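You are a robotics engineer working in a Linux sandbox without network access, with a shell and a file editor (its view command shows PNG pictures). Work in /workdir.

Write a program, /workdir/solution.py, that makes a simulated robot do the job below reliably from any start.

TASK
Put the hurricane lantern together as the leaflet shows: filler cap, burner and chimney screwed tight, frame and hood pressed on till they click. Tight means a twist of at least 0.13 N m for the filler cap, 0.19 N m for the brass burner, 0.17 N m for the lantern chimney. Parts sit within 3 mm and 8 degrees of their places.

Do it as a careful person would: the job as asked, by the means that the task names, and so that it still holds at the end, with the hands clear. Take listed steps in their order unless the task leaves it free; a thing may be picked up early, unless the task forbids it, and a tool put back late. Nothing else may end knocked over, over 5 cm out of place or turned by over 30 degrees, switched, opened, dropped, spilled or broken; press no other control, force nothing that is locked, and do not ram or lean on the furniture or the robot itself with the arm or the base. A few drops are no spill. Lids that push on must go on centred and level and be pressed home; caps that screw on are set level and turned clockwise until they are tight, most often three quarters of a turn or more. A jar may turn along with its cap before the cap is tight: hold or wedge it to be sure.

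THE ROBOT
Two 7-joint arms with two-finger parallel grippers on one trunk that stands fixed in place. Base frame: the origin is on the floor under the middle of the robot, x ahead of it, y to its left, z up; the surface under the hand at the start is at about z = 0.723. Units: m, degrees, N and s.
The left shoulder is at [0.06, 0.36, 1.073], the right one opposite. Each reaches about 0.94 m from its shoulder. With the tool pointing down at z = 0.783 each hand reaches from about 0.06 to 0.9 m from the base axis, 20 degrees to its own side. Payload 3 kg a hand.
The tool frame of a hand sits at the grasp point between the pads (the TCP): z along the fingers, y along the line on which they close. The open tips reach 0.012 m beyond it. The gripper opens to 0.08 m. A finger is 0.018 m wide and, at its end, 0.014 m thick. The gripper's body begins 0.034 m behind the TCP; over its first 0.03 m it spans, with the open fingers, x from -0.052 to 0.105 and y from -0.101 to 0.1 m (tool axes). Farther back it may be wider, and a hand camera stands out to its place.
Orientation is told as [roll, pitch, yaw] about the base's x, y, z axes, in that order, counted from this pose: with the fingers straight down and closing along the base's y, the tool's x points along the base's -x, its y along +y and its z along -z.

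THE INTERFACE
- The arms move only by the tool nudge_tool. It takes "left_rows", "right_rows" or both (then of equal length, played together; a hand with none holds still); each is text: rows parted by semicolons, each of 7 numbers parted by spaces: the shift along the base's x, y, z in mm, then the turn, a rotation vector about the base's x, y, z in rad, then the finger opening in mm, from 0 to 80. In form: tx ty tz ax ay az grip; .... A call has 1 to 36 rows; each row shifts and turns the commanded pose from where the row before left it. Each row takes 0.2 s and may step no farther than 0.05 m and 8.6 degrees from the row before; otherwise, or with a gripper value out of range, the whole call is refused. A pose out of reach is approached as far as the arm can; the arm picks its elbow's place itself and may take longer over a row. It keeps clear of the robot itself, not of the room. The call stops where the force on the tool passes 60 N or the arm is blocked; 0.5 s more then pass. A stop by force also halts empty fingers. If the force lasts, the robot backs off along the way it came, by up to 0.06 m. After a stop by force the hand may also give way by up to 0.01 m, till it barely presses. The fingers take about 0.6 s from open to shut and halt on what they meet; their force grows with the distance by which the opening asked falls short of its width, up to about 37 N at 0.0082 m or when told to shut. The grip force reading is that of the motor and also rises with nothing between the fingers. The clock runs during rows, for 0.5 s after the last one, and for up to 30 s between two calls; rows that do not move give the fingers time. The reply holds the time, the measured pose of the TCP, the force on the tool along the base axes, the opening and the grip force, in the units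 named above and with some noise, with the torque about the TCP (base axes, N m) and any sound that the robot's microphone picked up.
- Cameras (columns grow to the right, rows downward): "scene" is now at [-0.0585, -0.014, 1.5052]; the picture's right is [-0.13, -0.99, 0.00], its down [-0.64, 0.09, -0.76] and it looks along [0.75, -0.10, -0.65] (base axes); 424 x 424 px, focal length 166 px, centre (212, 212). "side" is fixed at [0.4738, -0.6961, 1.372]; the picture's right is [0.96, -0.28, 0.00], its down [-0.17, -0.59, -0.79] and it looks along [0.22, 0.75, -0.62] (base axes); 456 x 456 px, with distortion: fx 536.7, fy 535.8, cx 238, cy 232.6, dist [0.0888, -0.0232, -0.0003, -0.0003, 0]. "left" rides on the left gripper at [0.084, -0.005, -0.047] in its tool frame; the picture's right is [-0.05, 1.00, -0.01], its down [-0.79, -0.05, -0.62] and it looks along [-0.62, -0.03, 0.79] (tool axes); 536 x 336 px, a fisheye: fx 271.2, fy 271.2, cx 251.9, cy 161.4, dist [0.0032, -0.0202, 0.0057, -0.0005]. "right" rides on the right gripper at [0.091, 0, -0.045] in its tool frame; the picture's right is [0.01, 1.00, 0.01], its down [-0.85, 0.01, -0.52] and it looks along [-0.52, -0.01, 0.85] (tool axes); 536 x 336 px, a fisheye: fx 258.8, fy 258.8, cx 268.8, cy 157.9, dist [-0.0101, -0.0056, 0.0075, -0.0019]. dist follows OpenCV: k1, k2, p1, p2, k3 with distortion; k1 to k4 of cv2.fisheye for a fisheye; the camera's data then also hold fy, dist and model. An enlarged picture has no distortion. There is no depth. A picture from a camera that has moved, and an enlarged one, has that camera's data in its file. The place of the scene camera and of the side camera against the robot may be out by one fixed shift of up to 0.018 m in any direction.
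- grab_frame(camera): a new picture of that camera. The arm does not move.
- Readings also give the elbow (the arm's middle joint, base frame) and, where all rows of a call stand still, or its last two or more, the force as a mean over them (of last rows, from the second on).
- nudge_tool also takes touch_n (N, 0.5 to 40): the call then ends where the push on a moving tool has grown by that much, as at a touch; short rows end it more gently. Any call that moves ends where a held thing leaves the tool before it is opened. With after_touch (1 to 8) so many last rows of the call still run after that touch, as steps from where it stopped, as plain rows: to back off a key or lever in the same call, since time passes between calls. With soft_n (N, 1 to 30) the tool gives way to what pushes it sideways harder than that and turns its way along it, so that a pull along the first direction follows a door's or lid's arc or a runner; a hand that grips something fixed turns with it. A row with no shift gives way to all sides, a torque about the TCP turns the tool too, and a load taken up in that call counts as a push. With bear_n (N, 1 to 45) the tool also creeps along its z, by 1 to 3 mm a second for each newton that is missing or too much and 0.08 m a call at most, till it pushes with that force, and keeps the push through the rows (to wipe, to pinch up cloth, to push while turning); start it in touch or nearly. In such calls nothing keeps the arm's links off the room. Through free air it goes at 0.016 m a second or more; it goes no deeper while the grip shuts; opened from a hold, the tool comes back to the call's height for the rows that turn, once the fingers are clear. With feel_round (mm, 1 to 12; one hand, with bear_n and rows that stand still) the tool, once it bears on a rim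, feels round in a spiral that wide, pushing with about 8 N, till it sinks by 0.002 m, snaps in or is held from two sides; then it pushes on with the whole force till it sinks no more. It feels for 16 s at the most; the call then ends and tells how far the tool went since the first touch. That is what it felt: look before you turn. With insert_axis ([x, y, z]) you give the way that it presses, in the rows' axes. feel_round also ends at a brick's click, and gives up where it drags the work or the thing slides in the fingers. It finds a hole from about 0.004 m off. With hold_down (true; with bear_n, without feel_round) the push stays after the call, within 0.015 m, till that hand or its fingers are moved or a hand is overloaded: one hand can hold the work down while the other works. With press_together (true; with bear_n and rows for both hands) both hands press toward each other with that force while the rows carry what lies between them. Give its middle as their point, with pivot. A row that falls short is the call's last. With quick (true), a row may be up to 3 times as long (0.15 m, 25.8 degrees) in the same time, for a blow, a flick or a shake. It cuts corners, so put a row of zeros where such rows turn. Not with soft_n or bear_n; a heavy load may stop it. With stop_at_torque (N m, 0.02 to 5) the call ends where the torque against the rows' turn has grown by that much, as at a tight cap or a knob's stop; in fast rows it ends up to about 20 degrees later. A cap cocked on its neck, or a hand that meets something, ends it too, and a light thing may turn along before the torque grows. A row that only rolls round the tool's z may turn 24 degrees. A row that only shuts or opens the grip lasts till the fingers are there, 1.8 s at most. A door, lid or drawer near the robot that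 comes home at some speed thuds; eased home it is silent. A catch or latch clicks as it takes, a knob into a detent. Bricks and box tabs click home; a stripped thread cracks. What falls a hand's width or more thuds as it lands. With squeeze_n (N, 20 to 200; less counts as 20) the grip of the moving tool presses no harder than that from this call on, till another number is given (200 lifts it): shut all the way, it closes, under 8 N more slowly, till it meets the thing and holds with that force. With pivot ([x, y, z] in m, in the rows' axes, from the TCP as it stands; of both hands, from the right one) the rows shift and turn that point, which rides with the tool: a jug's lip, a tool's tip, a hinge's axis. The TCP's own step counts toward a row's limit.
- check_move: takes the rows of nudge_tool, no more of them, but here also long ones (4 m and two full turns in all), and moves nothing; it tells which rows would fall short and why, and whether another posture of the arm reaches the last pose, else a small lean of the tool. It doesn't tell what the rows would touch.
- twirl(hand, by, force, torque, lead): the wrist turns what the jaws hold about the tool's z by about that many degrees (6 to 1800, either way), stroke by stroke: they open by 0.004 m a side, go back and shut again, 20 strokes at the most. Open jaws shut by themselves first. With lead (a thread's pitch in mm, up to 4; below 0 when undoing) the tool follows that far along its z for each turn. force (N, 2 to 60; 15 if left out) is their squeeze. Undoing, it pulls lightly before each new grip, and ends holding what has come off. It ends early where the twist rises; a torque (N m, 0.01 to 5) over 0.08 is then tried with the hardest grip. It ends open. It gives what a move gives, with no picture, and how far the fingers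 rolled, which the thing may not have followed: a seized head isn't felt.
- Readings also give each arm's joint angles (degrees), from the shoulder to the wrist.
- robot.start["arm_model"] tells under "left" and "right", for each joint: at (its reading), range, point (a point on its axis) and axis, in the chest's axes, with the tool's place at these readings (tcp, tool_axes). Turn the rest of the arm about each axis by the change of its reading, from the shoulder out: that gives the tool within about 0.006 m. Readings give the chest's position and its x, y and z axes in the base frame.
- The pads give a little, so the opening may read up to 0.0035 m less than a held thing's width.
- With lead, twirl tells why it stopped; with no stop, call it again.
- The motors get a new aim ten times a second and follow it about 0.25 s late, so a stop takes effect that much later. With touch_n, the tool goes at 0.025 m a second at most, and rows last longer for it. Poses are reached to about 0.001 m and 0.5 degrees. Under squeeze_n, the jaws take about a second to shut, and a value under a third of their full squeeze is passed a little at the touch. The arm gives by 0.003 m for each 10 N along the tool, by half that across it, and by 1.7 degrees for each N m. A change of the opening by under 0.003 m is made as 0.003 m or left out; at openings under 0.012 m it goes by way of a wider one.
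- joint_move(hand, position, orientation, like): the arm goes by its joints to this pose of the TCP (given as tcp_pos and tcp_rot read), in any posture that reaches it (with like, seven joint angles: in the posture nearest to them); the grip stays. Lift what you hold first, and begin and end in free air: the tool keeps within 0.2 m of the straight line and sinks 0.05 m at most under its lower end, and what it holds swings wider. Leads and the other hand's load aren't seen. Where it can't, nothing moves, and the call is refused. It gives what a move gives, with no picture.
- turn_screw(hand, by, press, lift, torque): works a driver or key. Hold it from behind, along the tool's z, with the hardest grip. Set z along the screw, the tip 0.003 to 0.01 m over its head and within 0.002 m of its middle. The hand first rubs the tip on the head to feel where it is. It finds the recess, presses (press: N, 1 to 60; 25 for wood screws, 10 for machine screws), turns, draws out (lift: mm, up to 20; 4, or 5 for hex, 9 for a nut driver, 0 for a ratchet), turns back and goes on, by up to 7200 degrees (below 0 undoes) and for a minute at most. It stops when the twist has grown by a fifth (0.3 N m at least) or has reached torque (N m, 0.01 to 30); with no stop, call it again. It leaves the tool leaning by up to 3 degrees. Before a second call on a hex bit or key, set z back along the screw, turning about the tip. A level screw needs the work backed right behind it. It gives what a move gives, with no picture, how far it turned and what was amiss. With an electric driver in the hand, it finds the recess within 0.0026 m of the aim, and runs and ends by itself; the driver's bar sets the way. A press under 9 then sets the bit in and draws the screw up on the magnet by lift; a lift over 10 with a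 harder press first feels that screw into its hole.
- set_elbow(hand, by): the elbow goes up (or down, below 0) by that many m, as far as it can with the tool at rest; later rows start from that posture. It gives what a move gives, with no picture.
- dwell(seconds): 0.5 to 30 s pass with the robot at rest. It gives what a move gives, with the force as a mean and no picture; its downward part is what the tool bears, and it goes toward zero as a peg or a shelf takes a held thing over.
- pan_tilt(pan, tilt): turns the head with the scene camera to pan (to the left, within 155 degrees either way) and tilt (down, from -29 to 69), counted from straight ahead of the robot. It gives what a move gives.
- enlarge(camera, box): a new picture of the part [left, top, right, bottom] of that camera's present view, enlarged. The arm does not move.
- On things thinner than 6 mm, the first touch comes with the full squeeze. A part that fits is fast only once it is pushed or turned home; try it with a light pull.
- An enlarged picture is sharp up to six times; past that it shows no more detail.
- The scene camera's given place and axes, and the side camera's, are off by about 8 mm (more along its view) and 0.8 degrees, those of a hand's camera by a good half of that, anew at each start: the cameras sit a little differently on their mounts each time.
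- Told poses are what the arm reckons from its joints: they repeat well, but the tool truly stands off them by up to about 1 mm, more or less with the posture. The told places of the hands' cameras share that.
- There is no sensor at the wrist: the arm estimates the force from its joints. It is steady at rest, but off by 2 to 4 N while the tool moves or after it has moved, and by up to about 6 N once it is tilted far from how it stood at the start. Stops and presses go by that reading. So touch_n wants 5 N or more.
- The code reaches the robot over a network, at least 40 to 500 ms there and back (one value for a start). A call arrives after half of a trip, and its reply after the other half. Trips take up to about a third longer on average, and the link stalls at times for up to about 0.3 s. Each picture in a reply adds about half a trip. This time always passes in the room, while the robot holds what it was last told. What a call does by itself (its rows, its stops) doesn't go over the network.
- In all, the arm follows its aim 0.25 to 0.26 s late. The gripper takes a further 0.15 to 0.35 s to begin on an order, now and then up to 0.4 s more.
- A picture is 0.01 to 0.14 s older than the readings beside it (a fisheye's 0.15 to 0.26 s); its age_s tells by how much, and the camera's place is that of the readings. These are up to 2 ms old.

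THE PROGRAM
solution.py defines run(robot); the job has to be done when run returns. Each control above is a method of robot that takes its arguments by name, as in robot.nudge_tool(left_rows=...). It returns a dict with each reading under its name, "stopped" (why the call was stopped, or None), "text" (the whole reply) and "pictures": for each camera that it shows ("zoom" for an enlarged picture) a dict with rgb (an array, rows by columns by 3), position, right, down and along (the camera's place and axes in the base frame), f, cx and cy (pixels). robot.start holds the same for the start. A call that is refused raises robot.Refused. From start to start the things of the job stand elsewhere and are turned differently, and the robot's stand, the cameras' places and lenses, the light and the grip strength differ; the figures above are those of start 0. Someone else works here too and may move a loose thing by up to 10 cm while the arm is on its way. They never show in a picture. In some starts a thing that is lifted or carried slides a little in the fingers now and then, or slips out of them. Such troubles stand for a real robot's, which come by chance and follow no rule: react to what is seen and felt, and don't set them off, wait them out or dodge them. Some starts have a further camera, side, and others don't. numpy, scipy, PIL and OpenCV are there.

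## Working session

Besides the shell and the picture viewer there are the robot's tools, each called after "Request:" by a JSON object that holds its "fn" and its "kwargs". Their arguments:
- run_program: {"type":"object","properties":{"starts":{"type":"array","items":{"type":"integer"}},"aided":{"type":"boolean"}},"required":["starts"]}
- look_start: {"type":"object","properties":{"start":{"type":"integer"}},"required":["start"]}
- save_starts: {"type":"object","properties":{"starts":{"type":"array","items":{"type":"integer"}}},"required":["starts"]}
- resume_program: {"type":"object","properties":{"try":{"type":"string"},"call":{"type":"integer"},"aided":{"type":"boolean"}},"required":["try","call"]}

Start 0 reads:
t: 0.0
left_tcp_pos: [0.6234, 0.2316, 1.0792]
left_tcp_rot: [0.0, 0.0, 0.0]
left_wrist_force: [0.0, 0.0, 0.0]
left_wrist_torque: [0.0, 0.0, 0.0]
left_gripper_width: 0.0799
left_gripper_force: 0.0
left_joint angles: [7.7, 4.9, 5.2, 111.2, -0.5, 63.9, 13.2]
left_elbow: [0.1669, 0.338, 1.3809]
right_tcp_pos: [0.47, -0.2468, 1.0015]
right_tcp_rot: [0.0, -0.1, 0.1]
right_wrist_force: [0.0, 0.0, 0.0]
right_wrist_torque: [0.0, 0.0, 0.0]
right_gripper_width: 0.0799
right_gripper_force: 0.1
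right_joint angles: [8.0, -15.8, 7.5, 146.9, 2.6, 48.7, 13.4]
right_elbow: [0.0508, -0.35, 1.399]
chest position: [-0.0001, -0.0, 1.0729]
chest axes: [[1.0, -0.0001, 0.0], [0.0001, 1.0, 0.0], [0.0, 0.0, 1.0]]
head pan, tilt: [-7.6, 40.4]
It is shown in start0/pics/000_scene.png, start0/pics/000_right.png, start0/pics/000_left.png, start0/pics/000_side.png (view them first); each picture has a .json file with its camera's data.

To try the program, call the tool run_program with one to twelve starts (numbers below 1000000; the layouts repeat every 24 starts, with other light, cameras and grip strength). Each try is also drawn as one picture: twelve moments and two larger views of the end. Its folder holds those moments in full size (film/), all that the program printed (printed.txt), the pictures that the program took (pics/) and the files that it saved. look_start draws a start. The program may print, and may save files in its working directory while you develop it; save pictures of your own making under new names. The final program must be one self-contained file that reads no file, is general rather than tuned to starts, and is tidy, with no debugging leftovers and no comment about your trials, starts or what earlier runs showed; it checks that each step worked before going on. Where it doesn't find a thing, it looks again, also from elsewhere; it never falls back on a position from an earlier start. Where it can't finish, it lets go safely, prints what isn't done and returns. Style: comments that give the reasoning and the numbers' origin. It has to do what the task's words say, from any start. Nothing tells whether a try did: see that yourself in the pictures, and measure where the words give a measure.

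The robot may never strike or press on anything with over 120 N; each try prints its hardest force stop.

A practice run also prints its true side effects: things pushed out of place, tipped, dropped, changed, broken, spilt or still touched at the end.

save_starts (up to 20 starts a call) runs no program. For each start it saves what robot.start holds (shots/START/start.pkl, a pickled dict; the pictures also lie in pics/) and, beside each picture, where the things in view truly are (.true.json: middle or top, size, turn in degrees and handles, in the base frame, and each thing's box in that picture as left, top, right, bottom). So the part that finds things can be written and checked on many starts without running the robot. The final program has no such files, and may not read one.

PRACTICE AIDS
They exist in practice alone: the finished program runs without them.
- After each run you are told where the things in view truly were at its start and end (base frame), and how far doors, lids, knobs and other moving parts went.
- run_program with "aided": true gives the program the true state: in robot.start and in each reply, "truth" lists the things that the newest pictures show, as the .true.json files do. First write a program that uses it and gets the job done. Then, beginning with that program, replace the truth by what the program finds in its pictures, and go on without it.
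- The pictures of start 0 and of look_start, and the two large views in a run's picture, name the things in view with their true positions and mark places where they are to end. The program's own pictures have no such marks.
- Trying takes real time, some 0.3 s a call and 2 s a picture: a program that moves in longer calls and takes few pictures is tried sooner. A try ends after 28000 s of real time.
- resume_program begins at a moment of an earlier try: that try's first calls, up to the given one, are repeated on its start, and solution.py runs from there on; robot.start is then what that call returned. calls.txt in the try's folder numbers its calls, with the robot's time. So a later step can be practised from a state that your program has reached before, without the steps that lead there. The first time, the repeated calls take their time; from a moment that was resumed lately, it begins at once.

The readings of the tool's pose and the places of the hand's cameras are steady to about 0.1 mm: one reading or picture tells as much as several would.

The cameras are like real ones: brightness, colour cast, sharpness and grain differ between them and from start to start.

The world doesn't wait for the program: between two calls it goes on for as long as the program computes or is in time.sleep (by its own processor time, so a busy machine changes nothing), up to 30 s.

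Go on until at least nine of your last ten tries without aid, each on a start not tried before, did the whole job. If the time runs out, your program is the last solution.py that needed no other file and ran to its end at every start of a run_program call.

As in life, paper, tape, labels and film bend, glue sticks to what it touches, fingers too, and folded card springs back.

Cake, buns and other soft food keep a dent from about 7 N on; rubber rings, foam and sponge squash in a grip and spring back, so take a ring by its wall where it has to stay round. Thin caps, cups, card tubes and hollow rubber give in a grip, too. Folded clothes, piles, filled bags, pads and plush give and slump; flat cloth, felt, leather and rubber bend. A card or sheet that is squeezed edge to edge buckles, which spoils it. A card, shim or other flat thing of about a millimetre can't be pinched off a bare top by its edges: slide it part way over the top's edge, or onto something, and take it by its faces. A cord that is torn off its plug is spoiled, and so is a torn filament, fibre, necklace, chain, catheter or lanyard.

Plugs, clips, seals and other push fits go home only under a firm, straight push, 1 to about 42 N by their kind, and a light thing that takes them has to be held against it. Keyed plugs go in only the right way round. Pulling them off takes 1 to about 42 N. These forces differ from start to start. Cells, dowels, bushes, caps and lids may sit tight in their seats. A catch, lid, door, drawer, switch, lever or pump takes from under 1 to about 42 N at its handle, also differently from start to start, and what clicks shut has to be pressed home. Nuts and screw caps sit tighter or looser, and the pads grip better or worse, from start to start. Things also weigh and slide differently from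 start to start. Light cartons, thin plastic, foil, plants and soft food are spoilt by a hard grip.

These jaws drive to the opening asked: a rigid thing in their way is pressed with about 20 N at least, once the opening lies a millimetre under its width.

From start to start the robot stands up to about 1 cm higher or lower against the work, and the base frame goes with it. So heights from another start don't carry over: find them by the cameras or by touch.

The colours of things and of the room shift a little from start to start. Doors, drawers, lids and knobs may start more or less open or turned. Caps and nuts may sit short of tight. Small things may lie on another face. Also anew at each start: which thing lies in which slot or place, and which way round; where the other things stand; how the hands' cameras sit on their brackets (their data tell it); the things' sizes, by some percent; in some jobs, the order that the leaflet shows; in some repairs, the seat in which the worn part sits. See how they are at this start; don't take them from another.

```bash
cd /workdir; ls -laR . | head -50; cat start0/pics/*.json; nproc; free -g; python3 -c "import cv2,sys,scipy,numpy; print(cv2.__version__, sys.version, scipy.__version__, numpy.__version__)"
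```

```text
.:
total 16
drwxr-xr-x  4 agent agent 4096 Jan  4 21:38 .
drwxr-xr-x 22 root  root  4096 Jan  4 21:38 ..
drwxr-xr-x  2 agent agent 4096 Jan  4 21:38 pics
drwxr-xr-x  3 agent agent 4096 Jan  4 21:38 start0

./pics:
total 8
drwxr-xr-x 2 agent agent 4096 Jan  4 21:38 .
drwxr-xr-x 4 agent agent 4096 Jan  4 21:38 ..

./start0:
total 12
drwxr-xr-x 3 agent agent 4096 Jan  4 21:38 .
drwxr-xr-x 4 agent agent 4096 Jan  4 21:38 ..
drwxr-xr-x 2 agent agent 4096 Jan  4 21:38 pics

./start0/pics:
total 1148
drwxr-xr-x 2 agent agent   4096 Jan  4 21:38 .
drwxr-xr-x 3 agent agent   4096 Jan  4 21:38 ..
-rw-r--r-- 1 agent agent    275 Jan  1  1970 000_left.json
-rw-r--r-- 1 agent agent 258723 Jan  1  1970 000_left.png
-rw-r--r-- 1 agent agent    278 Jan  1  1970 000_right.json
-rw-r--r-- 1 agent agent 274566 Jan  1  1970 000_right.png
-rw-r--r-- 1 agent agent    199 Jan  1  1970 000_scene.json
-rw-r--r-- 1 agent agent 242232 Jan  1  1970 000_scene.png
-rw-r--r-- 1 agent agent    278 Jan  1  1970 000_side.json
-rw-r--r-- 1 agent agent 364367 Jan  1  1970 000_side.png
{"position": [0.5396, 0.2263, 1.1262], "right": [0.0536, 0.9985, 0.0096], "down": [0.7852, -0.0481, 0.6173], "along": [0.6169, -0.0256, -0.7867], "f": 271.2, "cx": 251.9, "cy": 161.4, "fy": 271.2, "dist": [0.0032, -0.0202, 0.0057, -0.0005], "model": "fisheye", "age_s": 0.18}{"position": [0.3788, -0.2478, 1.0468], "right": [-0.0076, 0.9999, -0.0102], "down": [0.8528, 0.0118, 0.522], "along": [0.5221, -0.0047, -0.8529], "f": 258.8, "cx": 268.8, "cy": 157.9, "fy": 258.8, "dist": [-0.0101, -0.0056, 0.0075, -0.0019], "model": "fisheye", "age_s": 0.209}{"position": [-0.0585, -0.014, 1.5052], "right": [-0.1318, -0.9913, 0.0], "down": [-0.6431, 0.0855, -0.761], "along": [0.7544, -0.1003, -0.6487], "f": 165.8, "cx": 212.0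, "cy": 212.0, "age_s": 0.028}{"position": [0.4738, -0.6961, 1.372], "right": [0.9598, -0.2808, 0.0], "down": [-0.1738, -0.5942, -0.7853], "along": [0.2205, 0.7537, -0.6191], "f": 536.7, "cx": 238.0, "cy": 232.6, "fy": 535.8, "dist": [0.0888, -0.0232, -0.0003, -0.0003, 0], "model": "radial", "age_s": 0.062}2
               total        used        free      shared  buff/cache   available
Mem:               3           0           3           0           0           3
Swap:              0           0           0
4.12.0 3.13.15 (main, Aug  5 2026, 12:25:43) [GCC 15.3.0] 1.16.1 2.3.5
```

View /workdir/start0/pics/000_scene.png

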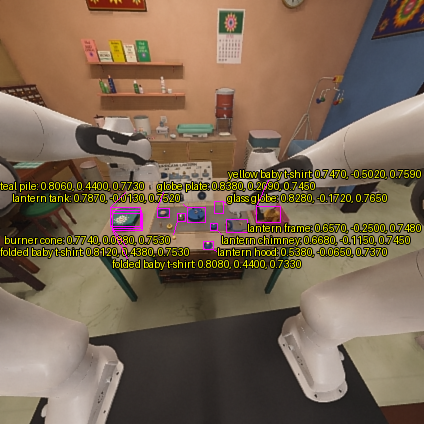

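View /workdir/start0/pics/000_right.png

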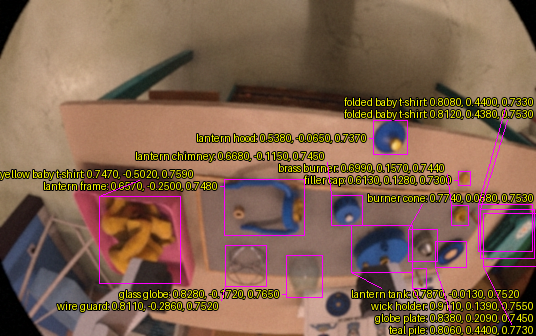

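View /workdir/start0/pics/000_left.png

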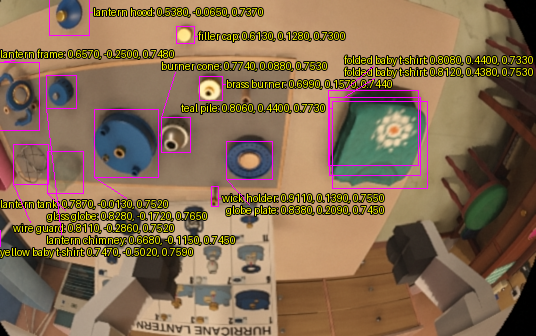

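View /workdir/start0/pics/000_side.png

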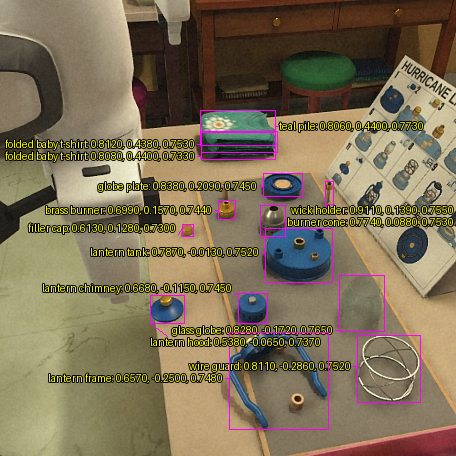

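Request:
{"fn": "save_starts", "kwargs": {"starts": [0,1,2,3,4,5,6,7,8,9,10,11]}}

```text
shots/0: start.pkl, pics/000_scene.true.json, pics/000_right.true.json, pics/000_left.true.json, pics/000_side.true.json
shots/1: start.pkl, pics/000_scene.true.json, pics/000_right.true.json, pics/000_left.true.json, pics/000_side.true.json
shots/2: start.pkl, pics/000_scene.true.json, pics/000_right.true.json, pics/000_left.true.json, pics/000_side.true.json
shots/3: start.pkl, pics/000_scene.true.json, pics/000_right.true.json, pics/000_left.true.json, pics/000_side.true.json
shots/4: start.pkl, pics/000_scene.true.json, pics/000_right.true.json, pics/000_left.true.json, pics/000_side.true.json
shots/5: start.pkl, pics/000_scene.true.json, pics/000_right.true.json, pics/000_left.true.json, pics/000_side.true.json
shots/6: start.pkl, pics/000_scene.true.json, pics/000_right.true.json, pics/000_left.true.json, pics/000_side.true.json
shots/7: start.pkl, pics/000_scene.true.json, pics/000_right.true.json, pics/000_left.true.json, pics/000_side.true.json
shots/8: start.pkl, pics/000_scene.true.json, pics/000_right.true.json, pics/000_left.true.json, pics/000_side.true.json
shots/9: start.pkl, pics/000_scene.true.json, pics/000_right.true.json, pics/000_left.true.json, pics/000_side.true.json
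shots/10: start.pkl, pics/000_scene.true.json, pics/000_right.true.json, pics/000_left.true.json, pics/000_side.true.json
shots/11: start.pkl, pics/000_scene.true.json, pics/000_right.true.json, pics/000_left.true.json, pics/000_side.true.json
```

```bash
cd /workdir; ls shots/0 shots/0/pics; python3 -c "
import json,pickle
for c in ['scene','side']:
    d=json.load(open(f'shots/0/pics/000_{c}.true.json'))
    print(type(d))
    for x in (d if isinstance(d,list) else d.items()): print(x)
s=pickle.load(open('shots/0/start.pkl','rb'))
for k,v in s.items():
    if k!='pictures': print(k,':',v)
print({k:{kk:(vv if kk!='rgb' else vv.shape) for kk,vv in v.items()} for k,v in s['pictures'].items()})
"
```

```text
shots/0:
pics
start.pkl

shots/0/pics:
000_left.json
000_left.png
000_left.true.json
000_right.json
000_right.png
000_right.true.json
000_scene.json
000_scene.png
000_scene.true.json
000_side.json
000_side.png
000_side.true.json
<class 'dict'>
('time_s', 0.0)
('things', [{'name': 'lantern tank', 'centre': [0.787, -0.013, 0.752], 'size': [0.116, 0.116, 0.046], 'yaw': 20.0, 'tilt': 0, 'foot_top_z': [0.729, 0.775], 'box': [187, 207, 205, 222]}, {'name': 'wick holder', 'centre': [0.911, 0.139, 0.755], 'size': [0.013, 0.013, 0.051], 'yaw': -23.0, 'tilt': 0, 'foot_top_z': [0.729, 0.78]}, {'name': 'burner cone', 'centre': [0.774, 0.088, 0.753], 'size': [0.048, 0.048, 0.048], 'yaw': -47.0, 'tilt': 0, 'foot_top_z': [0.729, 0.777], 'box': [177, 213, 185, 221]}, {'name': 'globe plate', 'centre': [0.838, 0.209, 0.745], 'size': [0.082, 0.082, 0.008], 'yaw': 110.0, 'tilt': 0, 'foot_top_z': [0.74, 0.749], 'box': [157, 208, 169, 217]}, {'name': 'glass globe', 'centre': [0.828, -0.172, 0.765], 'size': [0.069, 0.069, 0.071], 'yaw': -132.0, 'tilt': 0, 'foot_top_z': [0.729, 0.8], 'box':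 [214, 201, 223, 213]}, {'name': 'wire guard', 'centre': [0.811, -0.286, 0.752], 'size': [0.078, 0.078, 0.048], 'yaw': -138.0, 'tilt': 0, 'foot_top_z': [0.728, 0.777]}, {'name': 'filler cap', 'centre': [0.613, 0.128, 0.73], 'size': [0.022, 0.022, 0.014], 'yaw': -158.0, 'tilt': 0, 'foot_top_z': [0.723, 0.737]}, {'name': 'brass burner', 'centre': [0.699, 0.157, 0.744], 'size': [0.033, 0.033, 0.03], 'yaw': 106.0, 'tilt': 0, 'foot_top_z': [0.729, 0.759]}, {'name': 'lantern frame', 'centre': [0.657, -0.25, 0.748], 'size': [0.121, 0.059, 0.114], 'yaw': -167.0, 'tilt': 75, 'foot_top_z': [0.705, 0.791], 'box': [226, 219, 247, 232]}, {'name': 'lantern chimney', 'centre': [0.668, -0.115, 0.745], 'size': [0.047, 0.047, 0.032], 'yaw': -79.0, 'tilt': 0, 'foot_top_z': [0.729, 0.761], 'box': [210, 223, 217, 230]}, {'name': 'lantern hood', 'centre': [0.538, -0.065, 0.737], 'size': [0.055, 0.055, 0.028], 'yaw': 80.0, 'tilt': 0, 'foot_top_z': [0.723, 0.751], 'box': [203, 241, 213, 249]}, {'name': 'teal pile', 'centre': [0.806, 0.44, 0.773], 'size': [0.163, 0.178, 0.02], 'yaw': -94.0, 'tilt': 0, 'foot_top_z': [0.763, 0.783], 'box': [110, 207, 140, 226]}, {'name': 'folded baby t-shirt', 'centre': [0.812, 0.438, 0.753], 'size': [0.163, 0.178, 0.02], 'yaw': -93.0, 'tilt': 0, 'foot_top_z': [0.741, 0.764], 'box': [112, 210, 141, 228]}, {'name': 'folded baby t-shirt', 'centre': [0.808, 0.44, 0.733], 'size': [0.163, 0.178, 0.02], 'yaw': -95.0, 'tilt': 0, 'foot_top_z': [0.721, 0.744], 'box': [112, 213, 142, 230]}, {'name': 'yellow baby t-shirt', 'centre': [0.747, -0.502, 0.759], 'corners': [[0.664, -0.553, 0.732], [0.801, -0.568, 0.735], [0.836, -0.498, 0.736], [0.673, -0.45, 0.733]], 'top_z': 0.828, 'own_corners': [[0.711, -0.519, 0.733], [0.701, -0.454, 0.728], [0.71, -0.439, 0.728], [0.808, -0.556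, 0.728]], 'lies_open': 0.21, 'neck': [0.738, -0.465, 0.76], 'box': [256, 206, 280, 222]}])
<class 'dict'>
('time_s', 0.0)
('things', [{'name': 'lantern tank', 'centre': [0.787, -0.013, 0.752], 'size': [0.116, 0.116, 0.046], 'yaw': 20.0, 'tilt': 0, 'foot_top_z': [0.729, 0.775], 'box': [265, 228, 332, 282]}, {'name': 'wick holder', 'centre': [0.911, 0.139, 0.755], 'size': [0.013, 0.013, 0.051], 'yaw': -23.0, 'tilt': 0, 'foot_top_z': [0.729, 0.78], 'box': [325, 181, 333, 204]}, {'name': 'burner cone', 'centre': [0.774, 0.088, 0.753], 'size': [0.048, 0.048, 0.048], 'yaw': -47.0, 'tilt': 0, 'foot_top_z': [0.729, 0.777], 'box': [260, 205, 285, 236]}, {'name': 'globe plate', 'centre': [0.838, 0.209, 0.745], 'size': [0.082, 0.082, 0.008], 'yaw': 110.0, 'tilt': 0, 'foot_top_z': [0.74, 0.749], 'box': [263, 173, 302, 196]}, {'name': 'glass globe', 'centre': [0.828, -0.172, 0.765], 'size': [0.069, 0.069, 0.071], 'yaw': -132.0, 'tilt': 0, 'foot_top_z': [0.729, 0.8], 'box': [339, 275, 384, 331]}, {'name': 'wire guard', 'centre': [0.811, -0.286, 0.752], 'size': [0.078, 0.078, 0.048], 'yaw': -138.0, 'tilt': 0, 'foot_top_z': [0.728, 0.777], 'box': [357, 335, 420, 402]}, {'name': 'filler cap', 'centre': [0.613, 0.128, 0.73], 'size': [0.022, 0.022, 0.014], 'yaw': -158.0, 'tilt': 0, 'foot_top_z': [0.723, 0.737], 'box': [182, 224, 193, 236]}, {'name': 'brass burner', 'centre': [0.699, 0.157, 0.744], 'size': [0.033, 0.033, 0.03], 'yaw': 106.0, 'tilt': 0, 'foot_top_z': [0.729, 0.759], 'box': [218, 200, 235, 219]}, {'name': 'lantern frame', 'centre': [0.657, -0.25, 0.748], 'size': [0.121, 0.059, 0.114], 'yaw': -167.0, 'tilt': 75, 'foot_top_z': [0.705, 0.791], 'box': [229, 332, 328, 429]}, {'name': 'lantern chimney', 'centre': [0.668, -0.115, 0.745], 'size': [0.047, 0.047, 0.032], 'yaw': -79.0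, 'tilt': 0, 'foot_top_z': [0.729, 0.761], 'box': [238, 293, 267, 323]}, {'name': 'lantern hood', 'centre': [0.538, -0.065, 0.737], 'size': [0.055, 0.055, 0.028], 'yaw': 80.0, 'tilt': 0, 'foot_top_z': [0.723, 0.751], 'box': [150, 295, 184, 323]}, {'name': 'teal pile', 'centre': [0.806, 0.44, 0.773], 'size': [0.163, 0.178, 0.02], 'yaw': -94.0, 'tilt': 0, 'foot_top_z': [0.763, 0.783], 'box': [200, 110, 275, 145]}, {'name': 'folded baby t-shirt', 'centre': [0.812, 0.438, 0.753], 'size': [0.163, 0.178, 0.02], 'yaw': -93.0, 'tilt': 0, 'foot_top_z': [0.741, 0.764], 'box': [201, 131, 277, 152]}, {'name': 'folded baby t-shirt', 'centre': [0.808, 0.44, 0.733], 'size': [0.163, 0.178, 0.02], 'yaw': -95.0, 'tilt': 0, 'foot_top_z': [0.721, 0.744], 'box': [201, 132, 275, 159]}, {'name': 'yellow baby t-shirt', 'centre': [0.747, -0.502, 0.759], 'corners': [[0.664, -0.553, 0.732], [0.801, -0.568, 0.735], [0.836, -0.498, 0.736], [0.673, -0.45, 0.733]], 'top_z': 0.828, 'own_corners': [[0.711, -0.519, 0.733], [0.701, -0.454, 0.728], [0.71, -0.439, 0.728], [0.808, -0.556, 0.728]], 'lies_open': 0.21, 'neck': [0.738, -0.465, 0.76]}])
stopped : None
text : t: 0.0
left_tcp_pos: [0.6234, 0.2316, 1.0792]
left_tcp_rot: [0.0, 0.0, 0.0]
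left_wrist_force: [0.0, 0.0, 0.0]
left_wrist_torque: [0.0, 0.0, 0.0]
left_gripper_width: 0.0799
left_gripper_force: 0.0
left_joint angles: [7.7, 4.9, 5.2, 111.2, -0.5, 63.9, 13.2]
left_elbow: [0.1669, 0.338, 1.3809]
right_tcp_pos: [0.47, -0.2468, 1.0015]
right_tcp_rot: [0.0, -0.1, 0.1]
right_wrist_force: [0.0, 0.0, 0.0]
right_wrist_torque: [0.0, 0.0, 0.0]
right_gripper_width: 0.0799
right_gripper_force: 0.1
right_joint angles: [8.0, -15.8, 7.5, 146.9, 2.6, 48.7, 13.4]
right_elbow: [0.0508, -0.35, 1.399]
chest position: [-0.0001, -0.0, 1.0729]
chest axes: [[1.0, -0.0001, 0.0], [0.0001, 1.0, 0.0], [0.0, 0.0, 1.0]]
head pan, tilt: [-7.6, 40.4]
t : 0.0
left_tcp_pos : [0.6234, 0.2316, 1.0792]
left_tcp_rot : [0.0, 0.0, 0.0]
left_wrist_force : [0.0, 0.0, 0.0]
left_wrist_torque : [0.0, 0.0, 0.0]
left_gripper_width : 0.0799
left_gripper_force : 0.0
left_joint angles : [7.7, 4.9, 5.2, 111.2, -0.5, 63.9, 13.2]
left_elbow : [0.1669, 0.338, 1.3809]
right_tcp_pos : [0.47, -0.2468, 1.0015]
right_tcp_rot : [0.0, -0.1, 0.1]
right_wrist_force : [0.0, 0.0, 0.0]
right_wrist_torque : [0.0, 0.0, 0.0]
right_gripper_width : 0.0799
right_gripper_force : 0.1
right_joint angles : [8.0, -15.8, 7.5, 146.9, 2.6, 48.7, 13.4]
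right_elbow : [0.0508, -0.35, 1.399]
chest position : [-0.0001, -0.0, 1.0729]
chest axes : [[1.0, -0.0001, 0.0], [0.0001, 1.0, 0.0], [0.0, 0.0, 1.0]]
head pan, tilt : [-7.6, 40.4]
arm_model : {'left': {'at': [7.74, 4.86, 5.23, 111.24, -0.49, 63.93, 13.17], 'range': [[-164.0, 164.0], [-99.0, 99.0], [-164.0, 164.0], [6.0, 174.0], [-164.0, 164.0], [-33.0, 179.0], [-209.0, 119.0]], 'point': [[0.06, 0.36, 0.0], [0.06, 0.36, 0.0], [0.0865, 0.3564, 0.3149], [0.1666, 0.3379, 0.3079], [0.5379, 0.2517, 0.2132], [0.5379, 0.2517, 0.2132], [0.6236, 0.2317, 0.1061]], 'axis': [[0.0, 0.0, -1.0], [0.1347, 0.9909, 0.0], [-0.084, 0.0114, -0.9964], [0.2242, 0.9745, -0.0077], [-0.8745, 0.2047, 0.4397], [0.2278, 0.9737, -0.0001], [0.0002, 0.0, 1.0]], 'slides': [False, False, False, False, False, False, False], 'tcp': [0.6236, 0.2317, 0.0061], 'tool_axes': [[-1.0, 0.0, 0.0002], [0.0, 1.0, 0.0], [-0.0002, 0.0, -1.0]]}, 'right': {'at': [7.99, -15.78, 7.47, 146.9, 2.62, 48.71, 13.38], 'range': [[-164.0, 164.0], [-99.0, 99.0], [-164.0, 164.0], [6.0, 174.0], [-164.0, 164.0], [-33.0, 179.0], [-209.0, 119.0]], 'point': [[0.06, -0.36, 0.0], [0.06, -0.36, 0.0], [-0.0251, -0.3719, 0.3041], [0.0514, -0.3504, 0.3263], [0.3843, -0.267, 0.1353], [0.3843, -0.267, 0.1353], [0.47, -0.2466, 0.0284]], 'axis': [[0.0, 0.0, 1.0], [-0.139, 0.9903, 0.0], [-0.2693, -0.0378, 0.9623], [-0.2618, 0.9645, -0.0354], [0.7317, 0.1744, -0.659], [-0.2327, 0.9726, -0.0009], [0.0013, -0.0006, -1.0]], 'slides': [False, False, False, False, False, False, False], 'tcp': [0.4701, -0.2467, -0.0716], 'tool_axes': [[-1.0, -0.0013, -0.0013], [-0.0013, 1.0, -0.0006], [0.0013, -0.0006, -1.0]]}}
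{'scene': {'position': array([-0.0585, -0.014 ,  1.5052]), 'right': array([-0.1318, -0.9913,  0.    ]), 'down': array([-0.6431,  0.0855, -0.761 ]), 'along': array([ 0.7544, -0.1003, -0.6487]), 'f': 165.8, 'cx': 212.0, 'cy': 212.0, 'age_s': 0.028, 'rgb': (424, 424, 3)}, 'right': {'position': array([ 0.3788, -0.2478,  1.0468]), 'right': array([-0.0076,  0.9999, -0.0102]), 'down': array([0.8528, 0.0118, 0.522 ]), 'along': array([ 0.5221, -0.0047, -0.8529]), 'f': 258.8, 'cx': 268.8, 'cy': 157.9, 'fy': 258.8, 'dist': array([-0.0101, -0.0056,  0.0075, -0.0019]), 'model': 'fisheye', 'age_s': 0.209, 'rgb': (336, 536, 3)}, 'left': {'position': array([0.5396, 0.2263, 1.1262]), 'right': array([0.0536, 0.9985, 0.0096]), 'down': array([ 0.7852, -0.0481,  0.6173]), 'along': array([ 0.6169, -0.0256, -0.7867]), 'f': 271.2, 'cx': 251.9, 'cy': 161.4, 'fy': 271.2, 'dist': array([ 0.0032, -0.0202,  0.0057, -0.0005]), 'model': 'fisheye', 'age_s': 0.18, 'rgb': (336, 536, 3)}, 'side': {'position': array([ 0.4738, -0.6961,  1.372 ]), 'right': array([ 0.9598, -0.2808,  0.    ]), 'down': array([-0.1738, -0.5942, -0.7853]), 'along': array([ 0.2205,  0.7537, -0.6191]), 'f': 536.7, 'cx': 238.0, 'cy': 232.6, 'fy': 535.8, 'dist': array([ 0.0888, -0.0232, -0.0003, -0.0003,  0.    ]), 'model': 'radial', 'age_s': 0.062, 'rgb': (456, 456, 3)}}
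```

Request:
{"fn": "save_starts", "kwargs": {"starts": [12,13,14,15,16,17,18,19,20,21,22,23]}}

```text
shots/12: start.pkl, pics/000_scene.true.json, pics/000_right.true.json, pics/000_left.true.json, pics/000_side.true.json
shots/13: start.pkl, pics/000_scene.true.json, pics/000_right.true.json, pics/000_left.true.json, pics/000_side.true.json
shots/14: start.pkl, pics/000_scene.true.json, pics/000_right.true.json, pics/000_left.true.json, pics/000_side.true.json
shots/15: start.pkl, pics/000_scene.true.json, pics/000_right.true.json, pics/000_left.true.json, pics/000_side.true.json
shots/16: start.pkl, pics/000_scene.true.json, pics/000_right.true.json, pics/000_left.true.json, pics/000_side.true.json
shots/17: start.pkl, pics/000_scene.true.json, pics/000_right.true.json, pics/000_left.true.json, pics/000_side.true.json
shots/18: start.pkl, pics/000_scene.true.json, pics/000_right.true.json, pics/000_left.true.json, pics/000_side.true.json
shots/19: start.pkl, pics/000_scene.true.json, pics/000_right.true.json, pics/000_left.true.json, pics/000_side.true.json
shots/20: start.pkl, pics/000_scene.true.json, pics/000_right.true.json, pics/000_left.true.json, pics/000_side.true.json
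shots/21: start.pkl, pics/000_scene.true.json, pics/000_right.true.json, pics/000_left.true.json, pics/000_side.true.json
shots/22: start.pkl, pics/000_scene.true.json, pics/000_right.true.json, pics/000_left.true.json, pics/000_side.true.json
shots/23: start.pkl, pics/000_scene.true.json, pics/000_right.true.json, pics/000_left.true.json, pics/000_side.true.json
```

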